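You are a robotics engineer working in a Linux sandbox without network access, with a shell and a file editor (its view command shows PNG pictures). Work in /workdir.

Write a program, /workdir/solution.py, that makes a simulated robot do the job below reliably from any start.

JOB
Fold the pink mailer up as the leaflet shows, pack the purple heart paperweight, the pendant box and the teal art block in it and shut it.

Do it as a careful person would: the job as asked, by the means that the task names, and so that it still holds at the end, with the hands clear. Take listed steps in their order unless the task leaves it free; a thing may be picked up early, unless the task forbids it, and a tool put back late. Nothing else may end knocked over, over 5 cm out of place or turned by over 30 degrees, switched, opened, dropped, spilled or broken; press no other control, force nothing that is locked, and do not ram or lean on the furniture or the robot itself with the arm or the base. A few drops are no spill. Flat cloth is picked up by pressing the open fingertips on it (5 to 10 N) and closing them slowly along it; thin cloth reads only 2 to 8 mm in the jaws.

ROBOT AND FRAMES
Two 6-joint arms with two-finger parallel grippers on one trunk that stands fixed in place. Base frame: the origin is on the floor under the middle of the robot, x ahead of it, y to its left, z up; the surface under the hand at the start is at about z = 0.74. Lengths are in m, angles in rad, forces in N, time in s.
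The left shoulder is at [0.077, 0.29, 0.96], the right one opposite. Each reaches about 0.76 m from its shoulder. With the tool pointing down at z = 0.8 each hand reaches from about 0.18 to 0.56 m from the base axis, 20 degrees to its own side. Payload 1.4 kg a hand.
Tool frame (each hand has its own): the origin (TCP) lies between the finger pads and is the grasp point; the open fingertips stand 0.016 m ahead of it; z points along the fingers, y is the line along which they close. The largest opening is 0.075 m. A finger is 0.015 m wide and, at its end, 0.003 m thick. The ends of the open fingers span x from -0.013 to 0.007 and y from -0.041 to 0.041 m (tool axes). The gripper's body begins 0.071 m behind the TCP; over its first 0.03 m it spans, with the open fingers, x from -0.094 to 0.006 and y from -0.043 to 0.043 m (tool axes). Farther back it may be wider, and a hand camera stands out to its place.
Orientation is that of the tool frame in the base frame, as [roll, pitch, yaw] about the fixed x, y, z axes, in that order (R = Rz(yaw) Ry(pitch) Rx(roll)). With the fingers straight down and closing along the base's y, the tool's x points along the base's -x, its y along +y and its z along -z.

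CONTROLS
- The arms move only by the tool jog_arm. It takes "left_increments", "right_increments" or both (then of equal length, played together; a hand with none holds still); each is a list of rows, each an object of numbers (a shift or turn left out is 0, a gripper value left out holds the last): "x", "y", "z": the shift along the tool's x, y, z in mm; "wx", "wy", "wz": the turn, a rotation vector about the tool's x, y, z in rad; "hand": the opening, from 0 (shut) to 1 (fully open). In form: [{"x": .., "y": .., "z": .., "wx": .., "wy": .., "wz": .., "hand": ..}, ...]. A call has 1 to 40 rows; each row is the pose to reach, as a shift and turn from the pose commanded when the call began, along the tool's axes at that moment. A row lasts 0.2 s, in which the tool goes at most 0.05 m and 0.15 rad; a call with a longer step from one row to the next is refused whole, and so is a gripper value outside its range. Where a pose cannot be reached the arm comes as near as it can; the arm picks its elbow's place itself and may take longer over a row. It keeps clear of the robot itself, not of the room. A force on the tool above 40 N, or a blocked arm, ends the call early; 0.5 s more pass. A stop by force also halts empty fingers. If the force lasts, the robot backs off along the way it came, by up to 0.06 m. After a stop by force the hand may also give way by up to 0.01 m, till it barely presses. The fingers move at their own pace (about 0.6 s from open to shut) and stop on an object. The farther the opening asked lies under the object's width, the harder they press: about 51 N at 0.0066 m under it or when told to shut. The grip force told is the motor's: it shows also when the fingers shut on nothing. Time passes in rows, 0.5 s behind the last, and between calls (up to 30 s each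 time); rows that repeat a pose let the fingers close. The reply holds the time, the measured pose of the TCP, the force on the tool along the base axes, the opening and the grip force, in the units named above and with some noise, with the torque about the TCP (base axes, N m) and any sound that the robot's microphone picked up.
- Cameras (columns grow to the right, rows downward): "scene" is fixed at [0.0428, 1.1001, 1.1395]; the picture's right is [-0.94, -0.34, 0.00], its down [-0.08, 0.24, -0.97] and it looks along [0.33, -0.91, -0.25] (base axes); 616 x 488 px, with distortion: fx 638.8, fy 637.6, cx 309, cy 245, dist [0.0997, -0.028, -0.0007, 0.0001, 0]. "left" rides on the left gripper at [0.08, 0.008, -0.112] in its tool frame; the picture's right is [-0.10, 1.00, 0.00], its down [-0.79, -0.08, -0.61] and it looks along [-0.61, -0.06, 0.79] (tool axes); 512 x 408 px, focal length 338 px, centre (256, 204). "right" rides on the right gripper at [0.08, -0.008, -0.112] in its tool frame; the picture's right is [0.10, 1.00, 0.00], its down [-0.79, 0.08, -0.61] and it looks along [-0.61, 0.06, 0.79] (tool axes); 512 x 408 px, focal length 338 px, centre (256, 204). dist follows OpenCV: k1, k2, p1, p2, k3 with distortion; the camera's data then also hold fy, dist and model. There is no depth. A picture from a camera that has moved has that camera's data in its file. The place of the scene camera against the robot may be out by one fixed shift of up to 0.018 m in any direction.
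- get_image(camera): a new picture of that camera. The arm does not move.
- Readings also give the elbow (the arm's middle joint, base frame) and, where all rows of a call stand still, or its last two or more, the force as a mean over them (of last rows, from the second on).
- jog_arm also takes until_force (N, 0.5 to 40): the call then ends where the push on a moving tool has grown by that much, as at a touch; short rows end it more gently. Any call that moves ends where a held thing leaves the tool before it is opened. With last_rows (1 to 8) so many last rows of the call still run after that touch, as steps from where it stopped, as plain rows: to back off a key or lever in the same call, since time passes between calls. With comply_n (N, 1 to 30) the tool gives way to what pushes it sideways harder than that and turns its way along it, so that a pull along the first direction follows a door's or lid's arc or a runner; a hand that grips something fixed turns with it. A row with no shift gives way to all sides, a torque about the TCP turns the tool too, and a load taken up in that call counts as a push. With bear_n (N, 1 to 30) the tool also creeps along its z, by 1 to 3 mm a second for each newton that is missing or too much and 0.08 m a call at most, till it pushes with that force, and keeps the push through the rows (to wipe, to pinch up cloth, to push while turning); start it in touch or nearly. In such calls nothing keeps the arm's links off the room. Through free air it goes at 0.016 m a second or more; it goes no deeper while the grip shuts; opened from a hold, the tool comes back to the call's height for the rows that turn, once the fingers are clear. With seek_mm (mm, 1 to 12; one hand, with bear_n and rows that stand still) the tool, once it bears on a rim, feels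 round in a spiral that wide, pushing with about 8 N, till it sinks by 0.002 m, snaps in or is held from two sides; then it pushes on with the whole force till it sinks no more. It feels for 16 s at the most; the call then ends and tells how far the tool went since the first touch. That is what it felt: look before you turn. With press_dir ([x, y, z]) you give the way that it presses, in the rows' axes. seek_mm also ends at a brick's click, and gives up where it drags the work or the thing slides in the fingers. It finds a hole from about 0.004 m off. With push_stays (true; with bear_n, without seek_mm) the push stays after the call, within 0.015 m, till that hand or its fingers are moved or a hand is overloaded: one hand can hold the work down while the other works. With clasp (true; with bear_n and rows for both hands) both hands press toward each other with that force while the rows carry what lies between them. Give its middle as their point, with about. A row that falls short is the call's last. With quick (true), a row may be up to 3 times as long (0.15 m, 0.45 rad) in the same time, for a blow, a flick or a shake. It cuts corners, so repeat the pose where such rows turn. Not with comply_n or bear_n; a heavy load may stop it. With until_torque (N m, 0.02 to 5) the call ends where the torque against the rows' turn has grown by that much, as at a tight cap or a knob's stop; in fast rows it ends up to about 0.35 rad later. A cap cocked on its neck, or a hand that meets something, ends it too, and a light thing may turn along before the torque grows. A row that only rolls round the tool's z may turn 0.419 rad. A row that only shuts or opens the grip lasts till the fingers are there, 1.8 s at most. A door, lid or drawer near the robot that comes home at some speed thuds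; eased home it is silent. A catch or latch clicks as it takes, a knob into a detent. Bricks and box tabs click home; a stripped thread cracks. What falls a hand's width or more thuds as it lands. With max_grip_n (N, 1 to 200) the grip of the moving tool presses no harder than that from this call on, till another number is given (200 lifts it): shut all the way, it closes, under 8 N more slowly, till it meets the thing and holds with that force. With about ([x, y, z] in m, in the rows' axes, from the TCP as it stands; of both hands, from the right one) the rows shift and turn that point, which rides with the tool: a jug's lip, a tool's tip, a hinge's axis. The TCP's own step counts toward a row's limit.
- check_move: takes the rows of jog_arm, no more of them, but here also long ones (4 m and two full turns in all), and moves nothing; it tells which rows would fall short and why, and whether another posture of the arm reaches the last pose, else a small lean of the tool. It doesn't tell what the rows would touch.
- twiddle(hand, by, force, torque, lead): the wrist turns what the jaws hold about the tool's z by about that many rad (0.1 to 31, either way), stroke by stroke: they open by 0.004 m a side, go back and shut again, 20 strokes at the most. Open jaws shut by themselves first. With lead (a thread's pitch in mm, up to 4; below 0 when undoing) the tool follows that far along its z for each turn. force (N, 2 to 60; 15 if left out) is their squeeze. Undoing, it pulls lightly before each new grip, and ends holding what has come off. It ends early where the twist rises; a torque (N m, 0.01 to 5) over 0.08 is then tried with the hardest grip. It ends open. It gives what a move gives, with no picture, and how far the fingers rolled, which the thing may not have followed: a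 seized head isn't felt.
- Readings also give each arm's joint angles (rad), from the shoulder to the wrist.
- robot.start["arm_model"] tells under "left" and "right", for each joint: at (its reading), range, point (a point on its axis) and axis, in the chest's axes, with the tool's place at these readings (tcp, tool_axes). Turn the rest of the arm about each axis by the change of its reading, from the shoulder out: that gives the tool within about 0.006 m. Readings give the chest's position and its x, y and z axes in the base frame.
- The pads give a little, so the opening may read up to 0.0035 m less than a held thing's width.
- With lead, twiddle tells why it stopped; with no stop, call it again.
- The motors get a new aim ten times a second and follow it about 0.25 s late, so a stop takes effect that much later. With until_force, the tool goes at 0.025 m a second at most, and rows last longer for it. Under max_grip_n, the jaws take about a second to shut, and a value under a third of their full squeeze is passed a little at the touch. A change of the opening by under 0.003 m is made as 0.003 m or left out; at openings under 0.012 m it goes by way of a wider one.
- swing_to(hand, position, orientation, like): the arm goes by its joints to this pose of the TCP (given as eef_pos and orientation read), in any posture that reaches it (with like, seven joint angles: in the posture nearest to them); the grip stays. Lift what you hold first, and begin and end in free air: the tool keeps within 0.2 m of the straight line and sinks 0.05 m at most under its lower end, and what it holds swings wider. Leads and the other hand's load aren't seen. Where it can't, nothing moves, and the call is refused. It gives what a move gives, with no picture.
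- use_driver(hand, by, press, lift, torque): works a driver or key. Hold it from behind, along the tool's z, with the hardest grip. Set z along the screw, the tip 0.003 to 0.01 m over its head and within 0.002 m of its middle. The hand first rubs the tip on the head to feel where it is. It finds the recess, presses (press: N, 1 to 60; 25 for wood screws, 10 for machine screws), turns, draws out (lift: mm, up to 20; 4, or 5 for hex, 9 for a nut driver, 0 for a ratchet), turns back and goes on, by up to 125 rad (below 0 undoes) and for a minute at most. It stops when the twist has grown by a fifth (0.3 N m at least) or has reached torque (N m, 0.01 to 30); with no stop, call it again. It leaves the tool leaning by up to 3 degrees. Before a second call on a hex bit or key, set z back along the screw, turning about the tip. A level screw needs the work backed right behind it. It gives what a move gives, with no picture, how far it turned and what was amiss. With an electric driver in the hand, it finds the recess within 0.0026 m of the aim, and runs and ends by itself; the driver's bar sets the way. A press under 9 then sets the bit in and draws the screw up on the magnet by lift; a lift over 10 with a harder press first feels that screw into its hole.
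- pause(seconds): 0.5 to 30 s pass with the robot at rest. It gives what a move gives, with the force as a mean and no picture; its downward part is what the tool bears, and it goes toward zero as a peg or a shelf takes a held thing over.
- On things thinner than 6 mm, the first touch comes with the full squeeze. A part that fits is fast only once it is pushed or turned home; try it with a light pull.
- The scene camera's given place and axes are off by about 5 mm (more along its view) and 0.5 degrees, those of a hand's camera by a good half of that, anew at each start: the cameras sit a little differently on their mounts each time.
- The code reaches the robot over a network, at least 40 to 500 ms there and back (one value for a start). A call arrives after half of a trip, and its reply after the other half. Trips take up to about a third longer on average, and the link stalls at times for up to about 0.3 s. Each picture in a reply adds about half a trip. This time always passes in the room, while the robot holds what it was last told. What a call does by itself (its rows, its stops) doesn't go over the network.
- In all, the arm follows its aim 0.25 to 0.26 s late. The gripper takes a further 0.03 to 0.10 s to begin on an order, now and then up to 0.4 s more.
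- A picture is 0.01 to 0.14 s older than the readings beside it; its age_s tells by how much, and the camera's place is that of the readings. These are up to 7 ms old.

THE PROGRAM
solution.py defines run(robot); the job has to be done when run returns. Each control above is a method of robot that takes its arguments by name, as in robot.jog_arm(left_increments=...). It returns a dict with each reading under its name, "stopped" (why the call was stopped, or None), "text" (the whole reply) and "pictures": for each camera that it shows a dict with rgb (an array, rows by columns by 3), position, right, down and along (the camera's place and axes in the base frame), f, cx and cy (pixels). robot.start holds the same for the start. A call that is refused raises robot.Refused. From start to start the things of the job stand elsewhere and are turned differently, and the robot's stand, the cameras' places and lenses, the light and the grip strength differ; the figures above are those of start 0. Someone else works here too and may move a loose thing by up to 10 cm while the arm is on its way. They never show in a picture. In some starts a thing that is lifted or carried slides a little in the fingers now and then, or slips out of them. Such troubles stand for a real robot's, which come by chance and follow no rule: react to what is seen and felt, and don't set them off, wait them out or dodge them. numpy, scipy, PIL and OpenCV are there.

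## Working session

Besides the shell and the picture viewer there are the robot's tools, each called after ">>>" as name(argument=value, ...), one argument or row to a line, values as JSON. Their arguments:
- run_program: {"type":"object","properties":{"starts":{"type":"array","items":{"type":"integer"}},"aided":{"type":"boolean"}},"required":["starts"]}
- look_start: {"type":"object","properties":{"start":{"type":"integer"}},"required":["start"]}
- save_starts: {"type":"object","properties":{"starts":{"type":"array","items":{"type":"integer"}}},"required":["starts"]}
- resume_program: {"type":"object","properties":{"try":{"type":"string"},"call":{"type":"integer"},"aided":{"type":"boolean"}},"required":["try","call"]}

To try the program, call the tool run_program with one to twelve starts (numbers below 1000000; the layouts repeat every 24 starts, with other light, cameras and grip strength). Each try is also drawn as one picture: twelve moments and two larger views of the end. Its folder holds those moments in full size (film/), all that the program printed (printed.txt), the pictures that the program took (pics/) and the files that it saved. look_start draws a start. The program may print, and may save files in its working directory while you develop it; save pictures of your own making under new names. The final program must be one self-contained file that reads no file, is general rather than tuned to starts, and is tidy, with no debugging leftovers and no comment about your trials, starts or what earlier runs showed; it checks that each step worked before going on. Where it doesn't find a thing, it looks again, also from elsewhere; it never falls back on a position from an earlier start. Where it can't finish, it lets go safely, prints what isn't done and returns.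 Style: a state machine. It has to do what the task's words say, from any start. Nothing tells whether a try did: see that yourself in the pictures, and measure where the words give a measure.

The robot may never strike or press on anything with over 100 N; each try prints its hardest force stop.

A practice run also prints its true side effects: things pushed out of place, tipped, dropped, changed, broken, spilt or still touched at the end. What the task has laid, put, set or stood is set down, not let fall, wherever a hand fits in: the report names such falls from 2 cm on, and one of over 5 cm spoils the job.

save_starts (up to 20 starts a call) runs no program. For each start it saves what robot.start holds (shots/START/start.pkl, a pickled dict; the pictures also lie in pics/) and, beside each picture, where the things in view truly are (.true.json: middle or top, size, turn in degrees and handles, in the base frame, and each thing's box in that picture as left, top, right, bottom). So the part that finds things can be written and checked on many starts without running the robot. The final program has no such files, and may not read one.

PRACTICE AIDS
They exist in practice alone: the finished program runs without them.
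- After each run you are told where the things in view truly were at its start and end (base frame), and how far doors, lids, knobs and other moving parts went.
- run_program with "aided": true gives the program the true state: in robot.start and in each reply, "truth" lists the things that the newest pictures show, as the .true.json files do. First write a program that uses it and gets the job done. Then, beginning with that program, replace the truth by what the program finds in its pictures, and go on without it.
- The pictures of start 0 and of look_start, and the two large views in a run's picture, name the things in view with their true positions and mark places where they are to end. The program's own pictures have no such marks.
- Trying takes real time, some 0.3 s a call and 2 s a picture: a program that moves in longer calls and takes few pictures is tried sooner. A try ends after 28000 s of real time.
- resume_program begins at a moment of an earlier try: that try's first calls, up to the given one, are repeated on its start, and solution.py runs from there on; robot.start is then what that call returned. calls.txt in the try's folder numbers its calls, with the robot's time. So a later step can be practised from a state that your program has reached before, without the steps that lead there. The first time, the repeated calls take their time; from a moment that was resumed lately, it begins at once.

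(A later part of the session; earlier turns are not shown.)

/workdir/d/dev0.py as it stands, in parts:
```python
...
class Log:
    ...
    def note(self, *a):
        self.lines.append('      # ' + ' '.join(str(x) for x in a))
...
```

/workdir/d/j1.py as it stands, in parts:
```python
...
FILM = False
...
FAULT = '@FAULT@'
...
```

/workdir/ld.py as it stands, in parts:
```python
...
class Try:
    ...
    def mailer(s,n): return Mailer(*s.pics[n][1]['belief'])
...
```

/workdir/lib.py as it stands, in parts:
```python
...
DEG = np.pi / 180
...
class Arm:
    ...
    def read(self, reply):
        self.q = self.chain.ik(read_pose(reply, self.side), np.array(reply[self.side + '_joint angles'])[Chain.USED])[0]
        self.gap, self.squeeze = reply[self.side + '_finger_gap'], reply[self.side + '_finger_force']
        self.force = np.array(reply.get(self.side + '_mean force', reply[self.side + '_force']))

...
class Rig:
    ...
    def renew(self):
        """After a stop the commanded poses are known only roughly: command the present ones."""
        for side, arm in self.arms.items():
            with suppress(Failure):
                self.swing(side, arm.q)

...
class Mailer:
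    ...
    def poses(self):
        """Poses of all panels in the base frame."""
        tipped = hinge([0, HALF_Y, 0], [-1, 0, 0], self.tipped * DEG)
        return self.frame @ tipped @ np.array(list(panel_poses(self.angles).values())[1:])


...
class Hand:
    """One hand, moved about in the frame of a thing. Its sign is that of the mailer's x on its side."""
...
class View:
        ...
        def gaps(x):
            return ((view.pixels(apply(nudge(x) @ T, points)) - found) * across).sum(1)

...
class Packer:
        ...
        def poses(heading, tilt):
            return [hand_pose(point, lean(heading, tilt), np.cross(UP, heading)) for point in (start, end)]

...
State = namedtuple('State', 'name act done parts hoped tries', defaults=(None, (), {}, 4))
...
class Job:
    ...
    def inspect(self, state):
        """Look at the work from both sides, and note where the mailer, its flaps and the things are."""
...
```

```bash
cd /workdir && cat d/dev0.py d/j1.py mk.py tr.sh; cat ld.py; cat s/track.py
```

```text
import pickle, base64, sys, copy
np.set_printoptions(precision=3, suppress=True, linewidth=200)
SHORT = {'front wall': 'F', 'back wall': 'B', 'lid': 'lid', 'tuck flap': 'tuck', 'left front ear': 'feL', 'right front ear': 'feR', 'left back ear': 'beL', 'right back ear': 'beR',
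         'left outer wall': 'oL', 'right outer wall': 'oR', 'left wall top': 'tL', 'right wall top': 'tR', 'left inner wall': 'iL', 'right inner wall': 'iR', 'left lid wing': 'wL', 'right lid wing': 'wR'}
NAME = dict(F='front', B='back', lid='lid', tuck='tuck', **{a + t: b + t for a, b in dict(fe='front ear', be='back ear', o='outer', t='top', i='inner', w='wing').items() for t in 'LR'})
HIDE = {'<lambda>', 'go', '_srun', 'call', 'play', 'follow', 'run', 'wrapped', '<listcomp>', '<genexpr>', '<module>', 'main', 'step'}
class Log:
    def __init__(self, robot, base=0):
        self.r = robot; self.start = robot.start; self.Refused = robot.Refused; self.log = [('start', {}, robot.start)]; self.n = base; self.last = robot.start; self.marks = {}
        self.lines = []; self.known = {}; self.shown = {}; self.rig = None; self.mailer = None; self.film = None; self.M = None
    def note(self, *a):
        self.lines.append('      # ' + ' '.join(str(x) for x in a))
    def __getattr__(self, name):
        def call(**k):
            f = sys._getframe(1); names = []
            while f is not None and f.f_globals is globals():
                if f.f_code.co_name not in HIDE: names.append(f.f_code.co_name)
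                f = f.f_back
            self.n += 1
            r = getattr(self.r, name)(**k); self.log.append((name, k, r)); self.last = r; r['n'] = self.n; r['where'] = '.'.join(names[::-1][-4:])
            s = f"{self.n:4d} {r.get('clock', 0) or 0:5.0f} {r['where']}"
            for t in r.get('truth', []):
                if 'now' in t and t['name'].startswith('pink mailer '): self.known[SHORT[t['name'][12:]]] = t['now']
                if t['name'][:4] in ('purp', 'pend', 'teal'):
                    v = (*np.round(np.array(t['centre']) * 1e3).astype(int).tolist(), t['yaw'], t['tilt']); o = self.shown.get(t['name'][:4])
                    if o is None or np.abs(np.subtract(v, o)).max() > 1: s += f" {t['name'][:4]}={v}"; self.shown[t['name'][:4]] = v
                if t['name'] == 'pink mailer': self.M = (*t['centre'][:2], t['yaw'], t['tilt'])
            ch = {n: v for n, v in self.known.items() if abs(v - self.shown.get(n, 0)) > 1.5}; self.shown.update(ch)
            s += ' | ' + ' '.join(f'{n}={v:.0f}' for n, v in ch.items())
            if self.M and self.M != self.shown.get('M'): s += f' M={self.M[0]*1e3:.0f},{self.M[1]*1e3:.0f},{self.M[2]:.0f},t{self.M[3]}'; self.shown['M'] = self.M
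            if name == 'get_image' and self.rig:
                r['arms'] = {sd: dict(cast=a.cast, error=a.error.copy(), q=a.q.copy(), gap=a.gap) for sd, a in self.rig.arms.items()}; r['known'] = dict(self.known); r['M'] = self.M
                if self.mailer: r['belief'] = (self.mailer.place.copy(), dict(self.mailer.angles))
            if any('heard' in l for l in r['text'].split('\n')): s += ' ' + ' '.join(l for l in r['text'].split('\n') if 'heard' in l)
            if r['stopped']: s += ' STOP ' + r['stopped']; print('STOP', self.n, r['where'], r['stopped'][:90])
            self.lines.append(s); self.moved = [sd for sd in SIDES if sd + '_increments' in k or k.get('hand') == sd]
            return r
        return call
    def save(self):
        pickle.dump(self.log, open('log.pkl', 'wb')); pickle.dump(self.marks, open('marks.pkl', 'wb')); open('trace.txt', 'w').write('\n'.join(self.lines) + '\n')

def _wrap():
    play = Rig.play
    def wrapped(self, rows, **o):
        L = self.robot; L.rig = self
        try: play(self, rows, **o)
        finally:
            M = L.mailer.frame if L.mailer else np.eye(4)
            for sd in rows:
                a = self[sd]; p = apply(inv(M) @ a.loaded(), [.003, 0, .016]); g = apply(inv(M) @ a.goal, [.003, 0, .016])
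                L.lines[-1] += f" |{sd[0]} {np.round(p * 1e3).astype(int)} d{np.round((p - g) * 1e3).astype(int)} g{a.gap * 1e3:.1f}/{L.last.get(sd + '_finger_force', 0):.0f} F{np.linalg.norm(a.force):.0f}"
            if L.film:
                for c in L.film(list(rows), L.last.get('where', '')): L.get_image(camera=c); L.lines.pop() if L.lines[-1].endswith('| ') else None
    Rig.play = wrapped
_wrap()

def mark(rig, name, **state):
    r = rig.robot
    r.marks[name] = dict(n=r.n, start={k: v for k, v in r.start.items() if k not in ('pictures', 'truth')} | {'pictures': {s: {'rgb': np.zeros((4, 4, 3), 'u1')} for s in SIDES}}, clicks=rig.clicks, known=dict(r.known), M=r.M,
                         arms={s: dict(cast=a.cast, error=a.error, aim=a.aim, aim_q=a.aim_q, hand=a.hand, q=a.q, gap=a.gap, force=a.force, goal=a.goal) for s, a in rig.arms.items()}, state=pickle.loads(pickle.dumps(state)))
    r.lines.append(f'MARK {name} {r.n}')

def restore(robot):
    m = pickle.loads(base64.b64decode(RESUME)); robot = Log(robot, m['n']); robot.start = {'pictures': {s: {'rgb': np.zeros((4, 4, 3), 'u1')} for s in SIDES}} | m['start']; rig = Rig(robot); robot.rig = rig
    robot.known = dict(m.get('known', {})); robot.M = m.get('M'); rig.clicks = m.get('clicks', 0)
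    for s in SIDES:
        rig[s].__dict__.update(m['arms'][s])
        if 'goal' not in m['arms'][s]: rig[s].goal = rig[s].tool(rig[s].aim_q)
    return rig, m['state']

def angles_known(rig):
    return {NAME[k]: v for k, v in rig.robot.known.items()}

import zlib, time, traceback
STOP = '@STOP@'
FILM = False
def snapshot(J):
    return dict(place=J.mailer.place, angles=J.mailer.angles, tipped=J.mailer.tipped, items=[(i.frame, i.packed) for i in J.items], table=zlib.compress((J.packer.table > 0).tobytes()),
                tries=dict(J.tries), clicks_before=J.clicks_before, calibrated=J.calibrated, left=len(J.plan), done=len(J.make_plan()) - len(J.plan))
def load_job(J, st):
    J.mailer.place = np.array(st['place']); J.mailer.angles |= st['angles']; J.mailer.tipped = st.get('tipped', 0)
    if 'items' not in st:
        J.calibrated = True; J.rig.clicks = 2; return
    for i, (f, p) in zip(J.items, st['items']): i.frame, i.packed = f, p
    J.packer.table = np.frombuffer(zlib.decompress(st['table']), bool).reshape(J.packer.table.shape).astype('f4')
    if J.packer.table.any(): J.packer.map_table()
    J.tries = Counter(st['tries']); J.clicks_before = st.get("clicks_before", Counter()); J.calibrated = st['calibrated']; J.plan = J.plan[st.get('done', 15 - st['left']):]
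class Done(Exception): pass
def short(n):
    for a, b in (('the ', ''), ('purple heart paperweight', 'heart'), (' art block', ''), (' box', ''), (' out of way', ''), (' to work place', ''), (' wall', ''), ('fold ', ''), ('stand ', ''), (' up', ''), (' in', ''), (' over', '')): n = n.replace(a, b)
    return n.replace(' ', '_')
_run = Survey.run
def _srun(self):
    try: return _run(self)
    finally: self.rig.robot.note('survey', len(self.sightings), np.round(getattr(self, 'misfits', []), 0), [np.round(self.rig[s].error / Arm.SPREAD, 1) for s in SIDES])
Survey.run = _srun
_pick = Packer.pick
def _dpick(self, item, move):
    T0 = item.frame @ move.grasp.pose; T = _pick(self, item, move); LOGS[-1].note('HELD', item.name[:4], 'tilt', move.grasp.tilt, 'corr', np.round((T - T0)[:3, 3] * 1e3, 1)); return T
Packer.pick = _dpick
_sd = Packer.set_down
def _dsd(self, hand, T, gap, slide=0.):
    _sd(self, hand, T, gap, slide); L = LOGS[-1]
    if self.mailer.is_box and L.M:
        L.note('HELD placed', {k: np.round(apply(inv(on_table(L.M[0], L.M[1], L.M[2] * DEG)), np.array(L.shown[k][:3]) / 1e3) * 1e3).astype(int).tolist() + [L.shown[k][4]] for k in ('purp', 'pend', 'teal') if k in L.shown and abs(L.shown[k][1] / 1e3 - L.M[1]) < .09})
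Packer.set_down = _dsd
FAULT = '@FAULT@'
if 'seat' in FAULT:
    _seat = Folder.seat; _once = set()
    def _fseat(self, hand, clicks):
        if hand.tag in _once: return _seat(self, hand, clicks)
        _once.add(hand.tag); self.squeeze(hand); hand.free()
    Folder.seat = _fseat
LOGS = []
def run(robot):
    if RESUME: rig, st = restore(robot); L = rig.robot
    else: L = Log(robot)
    LOGS.append(L); J = Job(L)
    if RESUME: J.rig.arms.update(rig.arms); J.rig.clicks = rig.clicks; J.folder.__init__(J.rig, J.mailer); J.packer.__init__(J.rig, J.mailer, J.items); J.plan = J.make_plan(); J.hands = J.folder.right, J.folder.left; load_job(J, st)
    L.rig = J.rig; L.mailer = J.mailer; seq = []
    if FILM: L.film = lambda sides, w: ['scene'] if not w.endswith('.rest.go') else []
    def step(state):
        name = short(state.name); tag = name + str(J.tries[state.name] + 1)
        mark(J.rig, tag, **snapshot(J))
        if STOP and re.search(STOP, tag): raise Done
        seq.append(name); t0 = time.process_time(); Job.step(J, state); m = J.mailer
        L.note('BELIEF', np.round(m.place / [.001, .001, DEG]), ' '.join(f'{k}={v:.0f}' for k, v in m.angles.items() if abs(v) > 3 and abs(v - 90) > 3), f'tip={m.tipped:.0f}',
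               [None if i.frame is None else np.round(place_of(i.frame) / [.001, .001, DEG]).astype(int).tolist() + ['P'] * i.packed for i in J.items], f'cpu {time.process_time() - t0:.0f}')
    J.step = step
    try: J.run()
    except Done: pass
    except Exception: print(traceback.format_exc()[-900:])
    finally:
        mark(J.rig, 'end', **snapshot(J)); L.lines.append('SEQ ' + ' '.join(seq)); L.save()
import re
#!/usr/bin/env python3
# mk.py exp [run mark]   |  mk.py final
import sys, glob, pickle, base64, os
ORDER=['kin','arm','card','hand','vision','calib','track','items','rest','fold','lid','pack','job']
s=''.join(open(f'/workdir/s/{p}.py').read() for p in ORDER if os.path.exists(f'/workdir/s/{p}.py'))
open('/workdir/lib.py','w').write(s)
if sys.argv[1]=='lib': sys.exit()
if sys.argv[1]!='final':
    s+=open('/workdir/d/dev0.py').read()
    if len(sys.argv)>2:
        r=sys.argv[2]; d=sorted(glob.glob(f'/workdir/runs/{int(r):03d}_*' if r.isdigit() else f'/workdir/runs/{r}*'))[0]; m=pickle.load(open(d+'/marks.pkl','rb'))[sys.argv[3]]
        s+=f"\nRESUME = {base64.b64encode(pickle.dumps(m))!r}\n"; print('resume',os.path.basename(d),m['n'])
    else: s+="\nRESUME = None\n"
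    s+=open(f'/workdir/d/{sys.argv[1]}.py').read().replace('@STOP@',os.environ.get('STOP','')).replace('@FAULT@',os.environ.get('FAULT','')).replace('FILM = False','FILM = '+os.environ.get('FILM','False'))
compile(s,'solution.py','exec'); open('/workdir/solution.py','w').write(s)
#!/bin/bash
# tr.sh run start [from-mark-regex to-mark-regex]
f=runs/$(printf %03d $1)_start$2/trace.txt
if [ -z "$3" ]; then grep -E 'HELD|MARK|BELIEF|STOP|heard|SEQ|survey' $f | sed -E 's/ +/ /g' | cut -c1-200; else
awk "/MARK $3/{p=1} p{print} p&&/MARK ${4:-zzz}/{if(n++>0||\"$3\"!=\"${4:-zzz}\")exit}" $f | grep -v 'inspect.look | $\|pause | $' | sed -E 's/right_back_ear\.|raise_back_wall\.|<lambda>\.|lock_side\.|side_wall\.|front_ear\.|stand_up\.//g; s/ +/ /g' | cut -c1-${W:-170}; fi
# load a try: views with the arm state of that moment
import sys,glob,pickle; sys.path.insert(0,'/workdir')
from lib import *
from tools_mont import mont
View.project=lambda self,points: self.pixels(apply(inv(self.camera()), points))
def folder(r,k=None): return sorted(glob.glob(f'/workdir/runs/{int(r):03d}_start{"*" if k is None else k}'))[0]
class Try:
    def __init__(s,r,k=None):
        s.d=folder(r,k); s.log=pickle.load(open(s.d+'/log.pkl','rb')); s.marks=pickle.load(open(s.d+'/marks.pkl','rb')); s.start=next(iter(s.marks.values()))['start']
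        s.pics={rep['n']:(k['camera'],rep) for n,k,rep in s.log[1:] if n=='get_image'}
    def where(s,w,cams=SIDES): return [n for n,(c,r) in s.pics.items() if w in r['where'] and c in cams]
    def view(s,n):
        c,rep=s.pics[n]; arm=Arm(s.start,c); arm.__dict__.update(rep['arms'][c]); return View(rep['pictures'][c],arm)
    def bgr(s,n): c,rep=s.pics[n]; return np.ascontiguousarray(rep['pictures'][c]['rgb'][...,::-1])
    def truth(s,n): return {t['name']:t for t in s.pics[n][1].get('truth',[])}
    def mailer(s,n): return Mailer(*s.pics[n][1]['belief'])
def outline(im,view,item,T,c):
    for part in item.parts:
        p=view.project(apply(T,part)); cv2.polylines(im,[cv2.convexHull((p*16).astype('i4'))],True,c,1,cv2.LINE_AA,4); cv2.polylines(im,[cv2.convexHull((p[1::2]*16).astype('i4'))],True,c,1,cv2.LINE_AA,4)
def draw(im,view,m,c=(0,255,255)):
    for T,slab in zip(m.poses(),SLABS):
        cv2.polylines(im,[(view.project(apply(T,slab[len(slab)//2:])).clip(-3000,3000)*16).astype('i4')],True,c,1,cv2.LINE_AA,4)


# ---- Following the mailer as it is folded --------------------------------------------------------

SLABS = [np.vstack([np.c_[panel[3], np.full(len(panel[3]), z)] for z in (0, THICK)]) for panel in PANELS.values()]


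class Sketch:
    """A view, made ready for comparing it with drawings of the mailer."""

    def __init__(self, view, shrink):
        def small(image):
            return cv2.resize(image.astype('f4'), None, fx=1 / shrink, fy=1 / shrink, interpolation=cv2.INTER_AREA)

        self.to_camera = inv(view.camera())
        self.f, self.centre = view.f / shrink, (view.centre + .5) / shrink - .5
        free = view.free()
        self.pink = small(view.pink & free)
        self.evidence = self.pink - small(view.foreign & free)
        self.shade = small(np.log(view.rgb[..., 0] + 5))
        self.shade -= (self.shade * self.pink).sum() / (self.pink.sum() + 1)
        steps = [np.abs(np.diff(self.shade, axis=axis)) for axis in (0, 1)]
        free = small(free) > .9
        self.edges = [(np.minimum(step / .15, 1) - .35) * seen for step, seen in zip(steps, (free[1:] & free[:-1], free[:, 1:] & free[:, :-1]))]
        rows, columns = self.pink.shape
        self.rays = (np.arange(columns) - self.centre[0]) / self.f, (np.arange(rows)[:, None] - self.centre[1]) / self.f
        self.shrink = shrink

    def draw(self, poses):
        """Which panel shows in each pixel."""
        drawing, nearness = np.zeros(self.pink.shape, 'u1'), np.zeros(self.pink.shape, 'f4')
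        for label, (T, slab) in enumerate(zip(self.to_camera @ poses, SLABS), 1):
            points = apply(T, slab)
            near = 1 / np.maximum(points[:, 2], .02)
            pixels = points[:, :2] * near[:, None] * self.f + self.centre
            low, high = np.maximum(pixels.min(0), 0).astype(int), np.minimum(pixels.max(0) + 2, drawing.shape[::-1]).astype(int)
            if (high <= low).any():
                continue
            box = np.s_[low[1]:high[1], low[0]:high[0]]
            aside = pixels - pixels.mean(0)
            corners = ((pixels - low - .8 * aside / (np.hypot(*aside.T)[:, None] + .1)) * 16).astype('i4')
            normal, distance = T[:3, 2], T[:3, 2] @ points[[0, -1]].mean(0)
            patch = np.zeros(drawing[box].shape, 'u1')
            cv2.fillConvexPoly(patch, cv2.convexHull(corners), label, shift=4)
            plane = (normal[0] * self.rays[0][box[1]] + normal[1] * self.rays[1][box[0]] + normal[2]) / (distance + 1e-9)
            plane = np.clip(plane, near.min(), near.max())
            shown = (patch > 0) & (plane > nearness[box])
            drawing[box][shown], nearness[box][shown] = patch[shown], plane[shown]
        return drawing

    def match(self, poses, labels):
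        """How well a drawing covers the pink, explains its shades and follows its edges (in full-size pixels)."""
        drawing = self.draw(poses)
        inside = np.flatnonzero(drawing)
        faces, pink = drawing.ravel()[inside], self.pink.ravel()[inside]
        counts, sums = np.bincount(faces, pink), np.bincount(faces, pink * self.shade.ravel()[inside])
        area = self.evidence.ravel()[inside].sum() + 2 * (sums ** 2 / (counts + 3)).sum()
        drawing = cv2.LUT(drawing, labels)
        edges = self.edges[0][drawing[1:] != drawing[:-1]].sum() + self.edges[1][drawing[:, 1:] != drawing[:, :-1]].sum()
        return area * self.shrink ** 2 + 3 * edges * self.shrink


def match(sketches, mailer):
    poses, labels = mailer.poses(), np.arange(256, dtype='u1')
    for k, name in enumerate(CREASES, 2):
        if abs(mailer.angles[name]) < 20:
            labels[k] = labels[list(PANELS).index(PANELS[name][0]) + 1]
    return sum(sketch.match(poses, labels) for sketch in sketches)


def spread(*names, over=range(-16, 130, 8)):
    return {name: [{name: angle} for angle in over] for name in names}


SHAPES = {**spread('front', 'back', over=range(0, 110, 6)),
          **spread(*[name + tag for name in ('front ear', 'back ear', 'wing') for tag in 'LR']),
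          'tipped': [{'back': angle, 'tipped': tipped} for angle in range(0, 60, 6) for tipped in (0, angle)],
          'lid': [{'lid': lid, 'tuck': tuck} for lid in range(-30, 91, 10) for tuck in range(-15, 106, 15)],
          **{'side' + tag: [{'outer' + tag: outer, 'top' + tag: .45 * curl, 'inner' + tag: .55 * curl}
                            for outer in range(0, 91, 10) for curl in range(0, 181, 20)] for tag in 'LR'}}
SLIDES = [{'x': 1}, {'y': 1}, {'yaw': .5}, {'x': .7, 'y': .7}, {'x': .7, 'y': -.7}, {'y': 1, 'yaw': .5}, {'y': 1, 'yaw': -.5}]
SWAYS = [{'back': 1, 'tipped': 1}, {'back': 1, 'lid': -1.5}, {'lid': 1, 'tuck': -2.5}] + [
    {a + tag: 2, b + tag: -2} for a, b in (('outer', 'top'), ('top', 'inner')) for tag in 'LR']
JUMPS = [[{'x': x, 'y': y} for x in range(-96, 97, 32) for y in range(-96, 97, 32)], [{'yaw': yaw} for yaw in range(-48, 49, 12)]]


def moved(state, step, size=1.):
    return state | {name: state[name] + size * value for name, value in step.items()}


def climb(score, state, steps, sizes):
    """Better the state along each of the steps in turn, at sizes that grow smaller."""
    best = score(state)
    for size in sizes:
        for step in steps:
            start = best
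            for way in (size, -size):
                while (value := score(moved(state, step, way))) > best:
                    best, state = value, moved(state, step, way)
                if best > start:
                    break
    return state


def track(views, mailer, parts, hoped):
    """The mailer as the views show it. Only its place and the named parts may have changed, at best to the hoped angles."""
    coarse, fine = ([Sketch(view, shrink) for view in views] for shrink in (4, 2))
    loose = sorted({name for part in parts for name in SHAPES[part][0]})
    bends = [{name: 1.5} for name in loose] + [step for step in SWAYS if set(step) <= set(loose)]
    before = dict(zip(('x', 'y', 'yaw'), mailer.place / [.001, .001, DEG]), tipped=mailer.tipped, **mailer.angles)

    def as_mailer(state):
        return Mailer([state['x'] / 1000, state['y'] / 1000, state['yaw'] * DEG], {name: state[name] for name in CREASES}, max(state['tipped'], 0))

    def fit(guess):
        def scorer(sketches):
            return lambda state: match(sketches, as_mailer(state)) - 120 * sum(min(abs(state[name] - guess[name]) / 25, 1) for name in loose)

        score, state = scorer(coarse), guess
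        for jumps in JUMPS:
            state = max((moved(state, jump) for jump in jumps), key=score)
        for sizes in ((16, 8, 4, 2), (8, 4, 2)):
            state = climb(score, state, SLIDES, sizes)
            for part in parts:
                state = max([state] + [state | shape for shape in SHAPES[part]], key=score)
        return as_mailer(climb(scorer(fine), state, SLIDES + bends, (4, 2, 1, 1, .5)))

    guesses = [before | hoped] + [before] * bool(hoped) + [before | hoped | {'back': 42, 'tipped': 42}] * ('tipped' in parts)
    return max(map(fit, guesses), key=lambda found: match(fine, found))
```

```bash
cd /workdir && ls runs/097_start1008 runs/097_start1008/film; sed -n '484,515p' runs/097_start1008/calls.txt | cut -c1-260; cat runs/097_start1008/printed.txt; echo; sed -n '562,590p' runs/097_start3074/calls.txt | cut -c1-260; cat runs/097_start3074/printed.txt; cat runs/097_start12371/printed.txt
```

```text
runs/097_start1008:
calls.txt
film
film.png
pics
printed.txt
solution.py

runs/097_start1008/film:
00_0s.png
01_34s.png
02_83s.png
03_119s.png
04_172s.png
05_247s.png
06_401s.png
07_557s.png
08_693s.png
09_811s.png
10_1002s.png
11_1126s.png
484 946.2 s jog_arm
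485 949.2 s jog_arm
486 950.3 s jog_arm
487 950.4 s get_image
488 950.7 s get_image
489 957.7 s jog_arm
490 959.2 s jog_arm
491 960.7 s jog_arm
492 962.0 s jog_arm
493 965.3 s jog_arm
494 971.6 s jog_arm
495 972.5 s swing_to
496 973.4 s swing_to
497 977.9 s jog_arm
498 979.0 s jog_arm
499 980.5 s jog_arm
500 981.6 s jog_arm
501 983.1 s jog_arm
502 985.0 s jog_arm
503 986.4 s swing_to
504 987.5 s jog_arm
505 988.8 s swing_to
506 991.5 s jog_arm
507 994.2 s jog_arm
508 994.4 s get_image
509 994.7 s get_image
510 1001.6 s jog_arm
511 1003.1 s jog_arm
512 1004.6 s jog_arm
513 1005.9 s jog_arm
514 1010.6 s jog_arm
515 1018.6 s jog_arm
Trying to tuck the lid in: the lid jams
Trying to tuck the lid in: the lid jams
Stopped: could not tuck the lid in. Not done: tuck the lid in; press the lid home

562 1058.5 s jog_arm
563 1059.9 s swing_to
564 1061.0 s jog_arm
565 1062.3 s swing_to
566 1064.8 s jog_arm
567 1067.3 s jog_arm
568 1067.4 s get_image
569 1067.7 s get_image
570 1071.1 s jog_arm
571 1072.2 s jog_arm
572 1073.3 s jog_arm
573 1074.6 s swing_to
574 1075.7 s jog_arm
575 1077.0 s swing_to
Trying to tuck the lid in: stopped in row 4 (left hand): the held thing left the tool; the commanded pose is now the measured one
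Trying to press the lid home: the left hand cannot reach [0.492 0.11  0.937]
Trying to press the lid home: the left hand cannot reach [0.5   0.108 0.935]
Trying to press the lid home: the left hand cannot reach [0.492 0.11  0.937]
Trying to press the lid home: the left hand cannot reach [0.493 0.111 0.937]
Stopped: could not press the lid home. Not done: press the lid home
Trying to roll the right side wall over: stopped in row 18 (right hand): the force on the tool passed its limit at 44 N (the readings are from after the stop); the commanded pose is now the measured one
Trying to tuck the lid in: the lid jams
Trying to tuck the lid in: the lid jams
Stopped: could not tuck the lid in. Not done: tuck the lid in; press the lid home
```

```bash
cd /workdir && for r in 094 096 098; do for d in runs/${r}_start*; do echo "== $d $(grep ^SEQ $d/trace.txt | grep -o 'tuck_flap.*')"; awk '/MARK tuck_lid1/{p=1} p&&/MARK (press|end)/{exit} p' $d/trace.txt | grep -E 'shut' | grep -E 'lid=|STOP|tuck=' | sed -E 's/ +/ /g; s/(purp|pend|teal)=\([^)]*\)//g' | cut -c1-230; done; done | head -230
```

```text
== runs/094_start408 tuck_flap tuck_lid press_lid_home
 590 1126 shut | lid=66 tuck=116 |l [ 2 -28 83] d[2 1 3] g34.2/1 F4
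 592 1131 shut    | lid=91 tuck=88 M=410,-4,-91,t0 |l [ 0 -51 55] d[0 4 0] g67.6/1 F5
== runs/094_start409 tuck_flap tuck_lid press_lid_home
 669 1288 shut   | tL=93 lid=68 tuck=113 M=414,-12,-91,t0 |l [ -1 -29 80] d[-1 1 2] g34.8/0 F4
 671 1294 shut    | lid=92 tuck=88 M=417,-7,-91,t0 |l [ 0 -51 56] d[0 5 2] g67.5/0 F5
== runs/094_start410 tuck_flap tuck_lid press_lid_home
 522 1176 shut | lid=60 tuck=116 M=429,-5,-95,t0 |l [ -1 -23 83] d[-1 6 4] g39.8/11 F5
 524 1182 shut    | lid=91 tuck=88 M=428,-2,-94,t0 |l [ -2 -51 55] d[-2 3 0] g67.9/1 F5
== runs/094_start411 tuck_flap tuck_lid press_lid_home
 551 1048 shut | lid=66 tuck=116 M=409,-8,-91,t0 |l [ 0 -27 81] d[0 2 1] g34.1/0 F4
 553 1053 shut    | lid=91 tuck=88 M=415,-4,-92,t0 |l [ -2 -51 54] d[-2 3 -1] g68.3/0 F5
== runs/094_start412 tuck_flap tuck_lid press_lid_home
 489 1000 shut | lid=66 wR=110 tuck=116 M=422,-15,-92,t0 |l [ 0 -25 82] d[0 4 3] g34.1/9 F7
 491 1006 shut    | lid=91 wR=97 tuck=88 M=426,-11,-91,t0 |l [ 1 -52 56] d[1 2 1] g68.0/0 F5
== runs/094_start413 
== runs/094_start414 tuck_flap tuck_lid press_lid_home
 504 942 shut | lid=64 wR=108 tuck=116 |l [ 0 -25 83] d[0 4 4] g34.2/5 F7
 506 948 shut    | lid=91 tuck=88 M=419,0,-90,t0 |l [ -2 -53 55] d[-2 2 0] g68.5/1 F4
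== runs/094_start415 tuck_flap tuck_lid press_lid_home
 459 944 shut | wR=100 lid=66 tuck=115 |l [ -1 -28 80] d[-1 1 1] g34.0/2 F3
 461 949 shut    | lid=91 tuck=88 M=436,3,-87,t0 |l [ -1 -53 55] d[-1 2 0] g68.4/1 F5
== runs/094_start416 tuck_flap tuck_lid press_lid_home
 488 954 shut | lid=66 tuck=116 wR=102 |l [ -1 -27 82] d[-1 2 2] g33.8/7 F3
 490 959 shut    | lid=92 tuck=88 wR=98 M=450,-6,-87,t0 |l [ -1 -52 55] d[-1 3 0] g68.3/0 F5
== runs/094_start417 tuck_flap tuck_lid press_lid_home
 505 1011 shut | lid=64 wR=118 tuck=116 M=420,-8,-89,t0 |l [ 1 -24 85] d[1 5 6] g34.5/1 F6
 507 1016 shut    | lid=92 tuck=88 M=421,-3,-89,t0 |l [ 0 -52 55] d[0 3 0] g68.3/0 F5
== runs/094_start418 tuck_flap tuck_lid press_lid_home
 484 934 shut | lid=60 tuck=122 |l [ 0 -22 85] d[0 6 5] g35.2/2 F4
 486 940 shut    | lid=91 tuck=88 M=417,3,-90,t0 |l [ -2 -51 56] d[-2 3 0] g67.6/0 F3
== runs/094_start419 tuck_flap tuck_lid press_lid_home
 530 1138 shut | wR=97 lid=62 tuck=119 |l [ -1 -24 83] d[-1 5 3] g36.2/1 F4
 532 1144 shut    | lid=91 tuck=88 M=424,-2,-87,t0 |l [ -2 -53 56] d[-2 2 0] g67.9/0 F5
== runs/096_start420 tuck_flap tuck_lid press_lid_home
 513 1144 shut | lid=63 wR=112 tuck=116 |l [ 2 -26 86] d[2 3 6] g33.6/2 F8
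 515 1150 shut    | lid=91 tuck=88 M=431,-6,-89,t0 |l [ -1 -51 55] d[-1 4 0] g67.6/0 F4
== runs/096_start421 tuck_flap tuck_lid press_lid_home
 492 999 shut  | lid=66 tuck=112 wR=104 M=426,-5,-89,t0 |l [ 1 -27 82] d[1 2 3] g35.2/0 F4
 494 1004 shut    | lid=92 tuck=88 M=431,-1,-90,t0 |l [ -1 -52 55] d[-1 3 0] g67.8/0 F4
== runs/096_start422 tuck_flap tuck_lid press_lid_home
 540 1022 shut | lid=67 tuck=116 wR=103 |l [ -1 -27 80] d[-1 2 1] g34.0/6 F4
 542 1027 shut    | lid=91 tuck=88 M=425,-5,-90,t0 |l [ 0 -54 56] d[0 1 1] g68.3/0 F5
== runs/096_start423 tuck_flap tuck_lid press_lid_home
 493 938 shut   | wR=99 lid=68 tuck=112 M=421,-3,-90,t0 |l [ 0 -26 81] d[0 3 2] g34.3/0 F4
 495 942 shut    | lid=92 tuck=88 M=423,1,-89,t0 |l [ -1 -52 56] d[-1 3 1] g68.4/0 F4
== runs/096_start424 tuck_flap tuck_lid press_lid_home
 501 986 shut | wL=96 lid=61 tuck=123 M=439,-11,-91,t0 |l [ -1 -23 85] d[-1 6 5] g33.5/2 F4
 503 992 shut    | lid=91 tuck=88 M=439,-8,-90,t0 |l [ 0 -51 55] d[0 4 0] g67.5/0 F5
== runs/096_start425 tuck_flap tuck_lid tuck_lid press_lid_home
 525 1068 shut   | lid=57 tuck=116 wR=102 M=424,6,-89,t0 STOP stopped in row 29 (left hand): the held thing left the tool; the commanded pose is now the measured one
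 526 1069 shut.renew.swing    | tuck=104 wR=100 M=428,6,-91,t0
 528 1075 shut    | F=91 lid=32 tuck=68 wR=98 M=434,5,-91,t0 |l [ -1 47 170] d[-1 0 -1] g48.9/0 F3
 546 1119 shut | lid=64 tuck=113 wR=114 M=435,5,-91,t0 |l [ 1 -24 85] d[1 4 4] g35.4/0 F3
 548 1124 shut    | tL=93 lid=82 tuck=96 M=439,10,-92,t0 |l [ 4 -42 65] d[ 4 12 9] g67.6/0 F7
== runs/096_start426 tuck_flap tuck_lid press_lid_home
 500 980 shut  | lid=66 tuck=110 M=437,2,-94,t0 |l [ -1 -25 81] d[-1 4 2] g35.6/1 F4
 502 985 shut    | lid=91 tuck=88 M=437,6,-94,t0 |l [ -1 -52 55] d[-1 3 0] g67.9/0 F4
== runs/096_start427 tuck_flap tuck_lid press_lid_home
 523 1050 shut | F=90 lid=66 tuck=116 |l [ -1 -27 81] d[-1 2 2] g33.5/9 F5
 525 1055 shut    | lid=91 tuck=88 M=449,-1,-88,t0 |l [ -1 -53 56] d[-1 2 1] g68.3/0 F5
== runs/096_start428 tuck_flap tuck_lid press_lid_home
 511 971 shut | lid=63 tuck=116 wR=109 |l [ 1 -26 85] d[1 4 6] g34.1/14 F5
 513 976 shut    | lid=91 tuck=88 M=425,-1,-90,t0 |l [ 0 -52 55] d[0 3 1] g67.8/0 F5
== runs/096_start429 tuck_flap tuck_lid press_lid_home
 484 927 shut | lid=62 tuck=116 wR=116 M=440,-16,-86,t0 |l [ 2 -25 85] d[2 4 6] g33.8/1 F4
 486 932 shut    | lid=92 tuck=88 M=440,-11,-86,t0 |l [ -1 -52 55] d[-1 3 0] g67.5/0 F4
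== runs/096_start430 tuck_flap tuck_lid slide_mailer tuck_lid press_lid_home
 484 974 shut | lid=13 tuck=111 M=425,5,-86,t0 |l [ 12 11 141] d[12 40 62] g49.7/12 F13
 485 979 shut    | B=90 lid=-4 tuck=63 M=431,1,-91,t0 |l [ 3 46 174] d[ 3 -3 -2] g52.8/0 F2
 514 1039 shut | lid=64 tuck=117 wR=121 |l [ 1 -23 84] d[1 6 5] g34.3/1 F5
 516 1044 shut    | lid=91 tuck=88 M=414,-6,-90,t0 |l [ 0 -52 55] d[0 3 0] g68.4/0 F5
== runs/096_start431 tuck_flap tuck_lid press_lid_home
 527 1056 shut | lid=66 tuck=113 M=427,-16,-91,t0 |l [ 0 -28 80] d[0 2 2] g35.5/1 F4
 529 1061 shut    | lid=91 tuck=88 M=432,-12,-93,t0 |l [ 0 -52 55] d[0 3 1] g68.5/0 F5
== runs/098_start1008 tuck_flap tuck_lid press_lid_home
 498 973 shut | lid=66 tuck=116 wR=109 M=409,-5,-90,t0 |l [ 2 -27 83] d[2 2 4] g33.8/2 F6
 500 978 shut    | lid=91 tuck=88 M=415,0,-89,t0 |l [ -1 -51 55] d[-1 4 0] g67.6/1 F4
== runs/098_start12371 tuck_flap tuck_lid press_lid_home
 511 986 shut | wR=113 lid=67 tuck=116 M=431,1,-96,t0 |l [ 0 -27 82] d[0 2 3] g33.4/2 F5
 513 991 shut   | lid=92 tuck=88 M=436,4,-96,t0 |l [ 0 -51 56] d[0 4 1] g68.1/0 F5
== runs/098_start3074 tuck_flap tuck_lid press_lid_home
 526 993 shut  | lid=62 tuck=116 wR=114 |l [ 2 -24 87] d[2 5 7] g33.8/6 F5
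 528 998 shut   | lid=91 tuck=88 wR=98 M=427,-8,-87,t0 |l [ -2 -51 54] d[-2 4 -1] g68.4/0 F5
```

```bash
cd /workdir && ls runs/097_start1008/pics | tail -14; ls runs/097_start12371/pics | tail -14; ls runs/097_start3074/pics | tail -14; tail -75 runs/097_start12371/calls.txt | tr '\n' ';'; echo; sed -n '540,562p' runs/097_start3074/calls.txt | tr '\n' ';'; ./tr.sh 96 425 tuck_flap1 end
```

```text
565_left.json
565_left.png
579_right.json
579_right.png
580_left.json
580_left.png
594_right.json
594_right.png
595_left.json
595_left.png
613_right.json
613_right.png
614_left.json
614_left.png
622_left.json
622_left.png
641_right.json
641_right.png
642_left.json
642_left.png
656_right.json
656_right.png
657_left.json
657_left.png
675_right.json
675_right.png
676_left.json
676_left.png
598_left.json
598_left.png
607_right.json
607_right.png
608_left.json
608_left.png
617_right.json
617_right.png
618_left.json
618_left.png
628_right.json
628_right.png
629_left.json
629_left.png
548 1067.8 s get_image;549 1075.2 s jog_arm;550 1076.7 s jog_arm;551 1078.3 s jog_arm;552 1079.6 s jog_arm;553 1083.0 s jog_arm;554 1089.8 s jog_arm;555 1090.7 s swing_to;556 1091.6 s swing_to;557 1093.5 s jog_arm;558 1096.4 s jog_arm;559 1097.7 s jog_arm;560 1099.2 s jog_arm;561 1102.3 s jog_arm;562 1105.2 s jog_arm;563 1105.4 s get_image;564 1105.7 s get_image;565 1113.2 s jog_arm;566 1114.7 s jog_arm;567 1116.2 s jog_arm;568 1117.5 s jog_arm;569 1121.8 s jog_arm;570 1129.8 s jog_arm;571 1134.1 s jog_arm;572 1135.3 s jog_arm;573 1136.8 s jog_arm;574 1138.1 s jog_arm;575 1139.6 s jog_arm;576 1141.3 s jog_arm;577 1142.7 s swing_to;578 1144.0 s jog_arm;579 1145.2 s swing_to;580 1147.9 s jog_arm;581 1150.6 s jog_arm;582 1150.8 s get_image;583 1151.1 s get_image;584 1158.3 s jog_arm;585 1159.8 s jog_arm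;586 1161.3 s jog_arm;587 1162.6 s jog_arm;588 1166.9 s jog_arm;589 1175.3 s jog_arm;590 1177.7 s jog_arm;591 1180.8 s jog_arm;592 1182.0 s jog_arm;593 1183.7 s jog_arm;594 1186.8 s jog_arm;595 1189.7 s jog_arm;596 1189.9 s get_image;597 1190.2 s get_image;598 1197.4 s jog_arm;599 1198.9 s jog_arm;600 1200.4 s jog_arm;601 1201.7 s jog_arm;602 1206.2 s jog_arm;603 1214.1 s jog_arm;604 1219.0 s jog_arm;605 1220.0 s jog_arm;606 1221.5 s jog_arm;607 1222.8 s jog_arm;608 1224.3 s jog_arm;609 1226.2 s jog_arm;610 1227.5 s swing_to;611 1229.0 s jog_arm;612 1230.3 s swing_to;613 1233.0 s jog_arm;614 1235.7 s jog_arm;615 1235.8 s get_image;616 1236.1 s get_image;617 1240.0 s jog_arm;618 1241.1 s jog_arm;619 1242.2 s jog_arm;620 1243.5 s swing_to;621 1244.6 s jog_arm;622 1246.0 s swing_to;
540 1026.5 s jog_arm;541 1027.6 s jog_arm;542 1028.7 s jog_arm;543 1030.0 s swing_to;544 1031.1 s jog_arm;545 1032.5 s swing_to;546 1035.0 s jog_arm;547 1037.5 s jog_arm;548 1037.6 s get_image;549 1037.9 s get_image;550 1041.3 s jog_arm;551 1042.4 s jog_arm;552 1043.5 s jog_arm;553 1044.8 s swing_to;554 1045.9 s jog_arm;555 1047.2 s swing_to;556 1049.8 s jog_arm;557 1052.2 s jog_arm;558 1052.4 s get_image;559 1052.7 s get_image;560 1056.4 s jog_arm;561 1057.5 s jog_arm;562 1058.5 s jog_arm;MARK tuck_flap1 501
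 502 1000 borne_on | |r [ 76 -17 83] d[ 0 -2 0] g39.0/0 F1
 503 1002 borne_on | |r [ 77 -15 62] d[1 0 0] g39.0/0 F1
 504 1003 borne_on.bear | |r [ 73 -16 62] d[-3 -1 0] g38.9/0 F17
 505 1004 borne_on.bear | |r [ 73 -16 62] d[-3 -1 0] g38.9/0 F18
 506 1009 crease_tuck.pinch | |l [-62 46 223] d[-1 0 1] g39.1/0 F1
 507 1011 crease_tuck.pinch | |l [-25 47 190] d[ 0 -2 2] g39.1/0 F1
 508 1014 crease_tuck.pinch.grip | tuck=3 |l [-26 47 187] d[-1 -2 0] g2.2/29 F0
 509 1018 crease_tuck purp=(410, 45, 752, 134.0, 0) pend=(449, -18, 751, 179.0, 0) | B=85 lid=-28 tuck=111 M=422,6,-91,t0 |l [-22 85 149] d[ 3 -1 6] g2.2/29 F5
 510 1029 crease_tuck.pause teal=(404, -20, 751, -1.0, 0) | 
 511 1031 crease_tuck | B=91 lid=3 tuck=69 M=421,6,-91,t0 |l [-24 18 166] d[ 1 -1 -1] g2.2/29 F3
 512 1032 crease_tuck.let_go.grip | lid=-4 tuck=67 |l [-25 18 167] d[ 0 -1 0] g24.3/0 F1
 513 1034 crease_tuck.let_go | tuck=65 |l [-62 -14 174] d[-1 0 -3] g24.3/0 F2
 514 1038 crease_tuck.rest | |l [-154 -82 216] d[0 1 1] g74.8/0 F2
 515 1040 borne_on | |r [127 -33 131] d[ 1 2 -1] g39.0/0 F1
 516 1043 inspect.rest | |r [176 -83 215] d[-1 1 0] g75.0/0 F1
 517 1045 inspect.rest | |l [-154 -82 216] d[0 1 1] g74.8/0 F1
 # BELIEF [427. 4. -91.] tuck=60 topR=83 innerR=98 wingR=96 wingL=96 tip=0 [[410, 32, 176, 'P'], [457, -21, 88, 'P'], [410, -19, -2, 'P']] cpu 5
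MARK tuck_lid1 519
 520 1054 borne_on | |r [ 84 -14 85] d[ 0 -2 1] g60.0/0 F2
 521 1055 borne_on | |r [ 84 -13 65] d[ 0 -1 1] g60.0/0 F2
 522 1057 borne_on.bear | |r [ 82 -15 65] d[-2 -3 1] g60.0/0 F15
 523 1058 borne_on.bear | |r [ 81 -15 65] d[-3 -3 1] g60.0/0 F17
 524 1062 shut | |l [ 0 57 188] d[ 0 -1 2] g49.8/0 F1
 525 1068 shut pend=(451, -16, 751, -179.0, 0) teal=(406, -19, 751, 1.0, 0) | lid=57 tuck=116 wR=102 M=424,6,-89,t0 STOP stopped in row 29 (left hand): the held thing lef
 526 1069 shut.renew.swing purp=(415, 46, 751, 133.0, 0) pend=(454, -17, 751, 180.0, 0) teal=(409, -19, 751, 0.0, 0) | tuck=104 wR=100 M=428,6,-91,t0
 527 1070 shut.renew.swing | M=429,6,-91,t0 |l [ 2 -23 96] d[ 1 -1 1] g33.1/1 F2
 528 1075 shut purp=(419, 45, 751, 134.0, 0) pend=(459, -18, 751, -180.0, 0) teal=(414, -20, 751, 0.0, 0) | F=91 lid=32 tuck=68 wR=98 M=434,5,-91,t0 |l [ -1 47 170] d[-1 
 529 1076 withdraw.free | |l [ 0 46 168] d[ 0 -1 -1] g48.9/0 F1
 530 1078 withdraw.free | |l [-57 50 210] d[ 0 0 -1] g48.9/0 F2
 531 1079 withdraw.free | |r [ 82 -14 64] d[0 0 0] g60.0/0 F0
 532 1080 withdraw.free | |r [146 -14 90] d[ 1 0 -3] g60.0/0 F1
 533 1082 withdraw.rise | |r [145 -12 219] d[ 0 1 -4] g60.0/0 F1
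 534 1084 withdraw.park.swing.swing | 
 535 1085 withdraw.rise | |l [-58 50 219] d[-1 0 -2] g48.9/0 F2
 536 1086 withdraw.park.swing.swing | 
 537 1089 inspect.rest | |r [179 -83 214] d[ 1 -1 -1] g75.0/0 F1
 538 1092 inspect.rest | |l [-152 -89 216] d[ 0 -1 1] g74.8/0 F3
 # BELIEF [439. 3. -91.] lid=34 tuck=60 topR=83 innerR=98 wingR=94 wingL=98 tip=0 [[421, 31, 176, 'P'], [468, -22, 88, 'P'], [422, -20, -2, 'P']] cpu 5
MARK tuck_lid2 540
 541 1101 borne_on | M=435,6,-91,t0 |r [ 82 -14 86] d[-2 -2 2] g60.0/0 F1
 542 1103 borne_on | |r [ 83 -12 64] d[-1 0 0] g60.0/0 F2
 543 1104 borne_on.bear | |r [ 81 -14 65] d[-3 -2 1] g59.8/0 F15
 544 1106 borne_on.bear | |r [ 80 -14 65] d[-4 -2 1] g59.8/0 F19
 545 1110 shut | |l [ 0 -8 155] d[ 0 -2 3] g51.0/0 F0
 546 1119 shut | lid=64 tuck=113 wR=114 M=435,5,-91,t0 |l [ 1 -24 85] d[1 4 4] g35.4/0 F3
 547 1121 borne_on purp=(428, 49, 751, 133.0, 0) pend=(469, -16, 751, -180.0, 0) teal=(423, -17, 751, 0.0, 0) | lid=63 tuck=110 wR=98 M=445,8,-91,t0 |r [136 -32 131] d[ 2
 548 1124 shut purp=(423, 52, 751, 133.0, 0) pend=(464, -14, 751, 179.0, 0) teal=(417, -15, 751, -1.0, 0) | tL=93 lid=82 tuck=96 M=439,10,-92,t0 |l [ 4 -42 65] d[ 4 12 9]
 549 1125 shut | |l [ 5 -43 65] d[ 5 11 8] g67.8/1 F8
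 550 1127 shut | |l [-73 -60 109] d[-1 1 0] g67.5/0 F1
 551 1130 inspect.rest | |r [178 -92 215] d[0 1 0] g75.0/0 F2
 552 1133 inspect.rest | |l [-152 -100 217] d[0 0 2] g74.5/0 F2
 # BELIEF [443. 7. -92.] topR=83 innerR=98 wingR=97 wingL=98 tip=0 [[426, 36, 175, 'P'], [472, -18, 87, 'P'], [425, -15, -3, 'P']] cpu 5
MARK press_lid_home1 554
 555 1144 press_lid | |l [ -1 -36 96] d[-1 0 4] g0.0/0 F2
 556 1146 press_lid | lid=88 tuck=91 |l [ -2 -37 63] d[-2 -1 1] g0.0/0 F3
 557 1148 press_lid.bear | lid=92 tuck=88 |l [ -2 -37 58] d[-2 -1 -4] g0.0/0 F7
 558 1149 press_lid.bear | |l [ -1 -38 58] d[-1 -2 -4] g0.0/0 F13
 559 1151 press_lid | |l [ 1 -36 109] d[ 1 0 -3] g0.0/0 F2
 560 1152 inspect.rest | |r [183 -94 216] d[0 0 1] g75.0/0 F0
 561 1154 inspect.rest | |l [-146 -105 215] d[0 1 0] g74.5/0 F1
 # BELIEF [444. 7. -92.] tuck=84 topR=83 innerR=98 wingR=97 wingL=98 tip=0 [[426, 35, 176, 'P'], [473, -18, 88, 'P'], [426, -16, -2, 'P']] cpu 4
MARK end 563
```

```bash
cd /workdir && cat > tmp/patch_j1.py <<'EOF'
s = open('d/j1.py').read()
if 'borrow' not in s:
    s = s.replace("LOGS = []\n", """CHUNK = [False]
_follow = Hand.follow
def _cfollow(self, poses, gaps=None, pushes=(0, 0, 0), **o):
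    if not (CHUNK[0] and len(poses) >= 30): return _follow(self, poses, gaps, pushes, **o)
    for k in range(0, len(poses), 6): _follow(self, poses[k:k + 6], gaps[k:k + 6], pushes[k:k + 6], **o)
Hand.follow = _cfollow
LOGS = []
""")
    s = s.replace("    if FILM: L.film", """    if 'borrow' in FAULT:
        for a in J.rig.arms.values(): a.read(robot.start); a.hand = 1.
        J.rig.renew(); J.inspect(State('x', None, None, ('lid', 'wingR', 'wingL'), {}))
        L.note('BELIEF', np.round(J.mailer.place / [.001, .001, DEG]), J.mailer.angles['lid'], J.mailer.angles['tuck'])
    if FILM: L.film""")
    s = s.replace("        seq.append(name);", "        CHUNK[0] = 'chunk' in FAULT and name == 'tuck_lid' and J.tries[state.name] >= 1\n        seq.append(name);")
    open('d/j1.py', 'w').write(s)
EOF
./py tmp/patch_j1.py; FAULT=borrow,chunk STOP=tuck_lid3 FILM=True ./py mk.py j1 098_start1008 tuck_lid1
```

```text
resume 098_start1008 492
```

>>> resume_program(
  try="097_start1008",
  call=488,
  aided=true,
)

```text
start 1008: the program ran to its end; ended at 1017 s after 48 calls; force stops 0; side effects: none; picture: runs/099_start1008/film.png
truly, at the start (base frame, m): pink mailer middle [0.405, -0.06, 0.741], turned -68.0 degrees; purple heart paperweight middle [0.484, 0.293, 0.748], turned 101.0 degrees; pink mailer inside top [0.408, -0.058, 0.743], turned -68.0 degrees; pendant box middle [0.691, 0.121, 0.748], turned 87.0 degrees; teal art block middle [0.436, -0.408, 0.748], turned 35.0 degrees; pink mailer left inner wall middle [0.337, 0.109, 0.741], turned to -0.0 degrees (shut 90.0, open 0.0); pink mailer left wall top middle [0.349, 0.08, 0.741], turned to -0.0 degrees (shut 90.0, open 0.0); pink mailer left outer wall middle [0.361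, 0.05, 0.741], turned to -0.0 degrees (shut 90.0, open 0.0); pink mailer left front ear middle [0.291, 0.011, 0.741], turned to -0.0 degrees (shut 90.0, open 0.0); pink mailer left back ear middle [0.438, 0.069, 0.741], turned to 0.0 degrees (shut 90.0, open 0.0); pink mailer front wall middle [0.33, -0.089, 0.741], turned to 0.0 degrees (shut 90.0, open 0.0); pink mailer left lid wing middle [0.517, 0.091, 0.741], turned to 0.0 degrees (shut 90.0, open 0.0); pink mailer back wall middle [0.479, -0.03, 0.741], turned to -0.0 degrees (shut 90.0, open 0.0); pink mailer lid middle [0.553, 0.0, 0.741], turned to -0.0 degrees (shut 90.0, open 0.0); pink mailer right front ear middle [0.371, -0.189, 0.741], turned to -0.0 degrees (shut 90.0, open 0.0); pink mailer right outer wall middle [0.448, -0.169, 0.741], turned to -0.0 degrees (shut 90.0, open 0.0)
truly, at the end (base frame, m): pink mailer left wall top middle [0.426, 0.088, 0.799], turned to 94.3 degrees (shut 90.0, open 0.0); pink mailer right wall top middle [0.425, -0.083, 0.799], turned to 94.8 degrees (shut 90.0, open 0.0); pink mailer left outer wall middle [0.426, 0.091, 0.771], turned to 89.5 degrees (shut 90.0, open 0.0); pink mailer left lid wing middle [0.427, 0.076, 0.776], turned to 98.4 degrees (shut 90.0, open 0.0); pink mailer left inner wall middle [0.426, 0.084, 0.771], turned to 85.0 degrees (shut 90.0, open 0.0); pink mailer right outer wall middle [0.425, -0.086, 0.771], turned to 89.5 degrees (shut 90.0, open 0.0); pink mailer right lid wing middle [0.426, -0.072, 0.776], turned to 97.3 degrees (shut 90.0, open 0.0); pink mailer right inner wall middle [0.425, -0.079, 0.771], turned to 84.5 degrees (shut 90.0, open 0.0); pink mailer lid middle [0.426, 0.002, 0.797], turned to 91.4 degrees (shut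 90.0, open 0.0); pink mailer front wall middle [0.374, 0.002, 0.77], turned to 89.2 degrees (shut 90.0, open 0.0); pink mailer tuck flap middle [0.377, 0.002, 0.769], turned to 88.1 degrees (shut 90.0, open 0.0); pink mailer back wall middle [0.476, 0.002, 0.771], turned to 91.2 degrees (shut 90.0, open 0.0); gold paste cup middle [0.41, 0.49, 0.768], turned -40.0 degrees; small riser cup middle [0.493, 0.49, 0.76], turned -20.0 degrees; mailer leaflet middle [0.659, -0.443, 0.873], turned -105.0 degrees
truly, parts that move: pink mailer left inner wall turns from 90 (shut) to 0 (open) degrees: -0 at the start, -0 to 111.3 on the way, 85 at the end; pink mailer left wall top turns from 90 (shut) to 0 (open) degrees: -0 at the start, -0 to 95.2 on the way, 94.3 at the end; pink mailer left outer wall turns from 90 (shut) to 0 (open) degrees: -0 at the start, -0 to 90.4 on the way, 89.5 at the end; pink mailer left front ear turns from 90 (shut) to 0 (open) degrees: -0 at the start, -22.1 to 158.2 on the way, 89.4 at the end; pink mailer left back ear turns from 90 (shut) to 0 (open) degrees: 0 at the start, -0.1 to 165.8 on the way, 89.4 at the end; pink mailer front wall turns from 90 (shut) to 0 (open) degrees: 0 at the start, 0 to 144.3 on the way, 89.2 at the end; pink mailer left lid wing turns from 90 (shut) to 0 (open) degrees: 0 at the start, -0.3 to 172 on the way, 98.4 at the end; pink mailer back wall turns from 90 (shut) to 0 (open) degrees: -0 at the start, -0 to 91.3 on the way, 91.2 at the end
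The mailer is folded, packed and shut.
```

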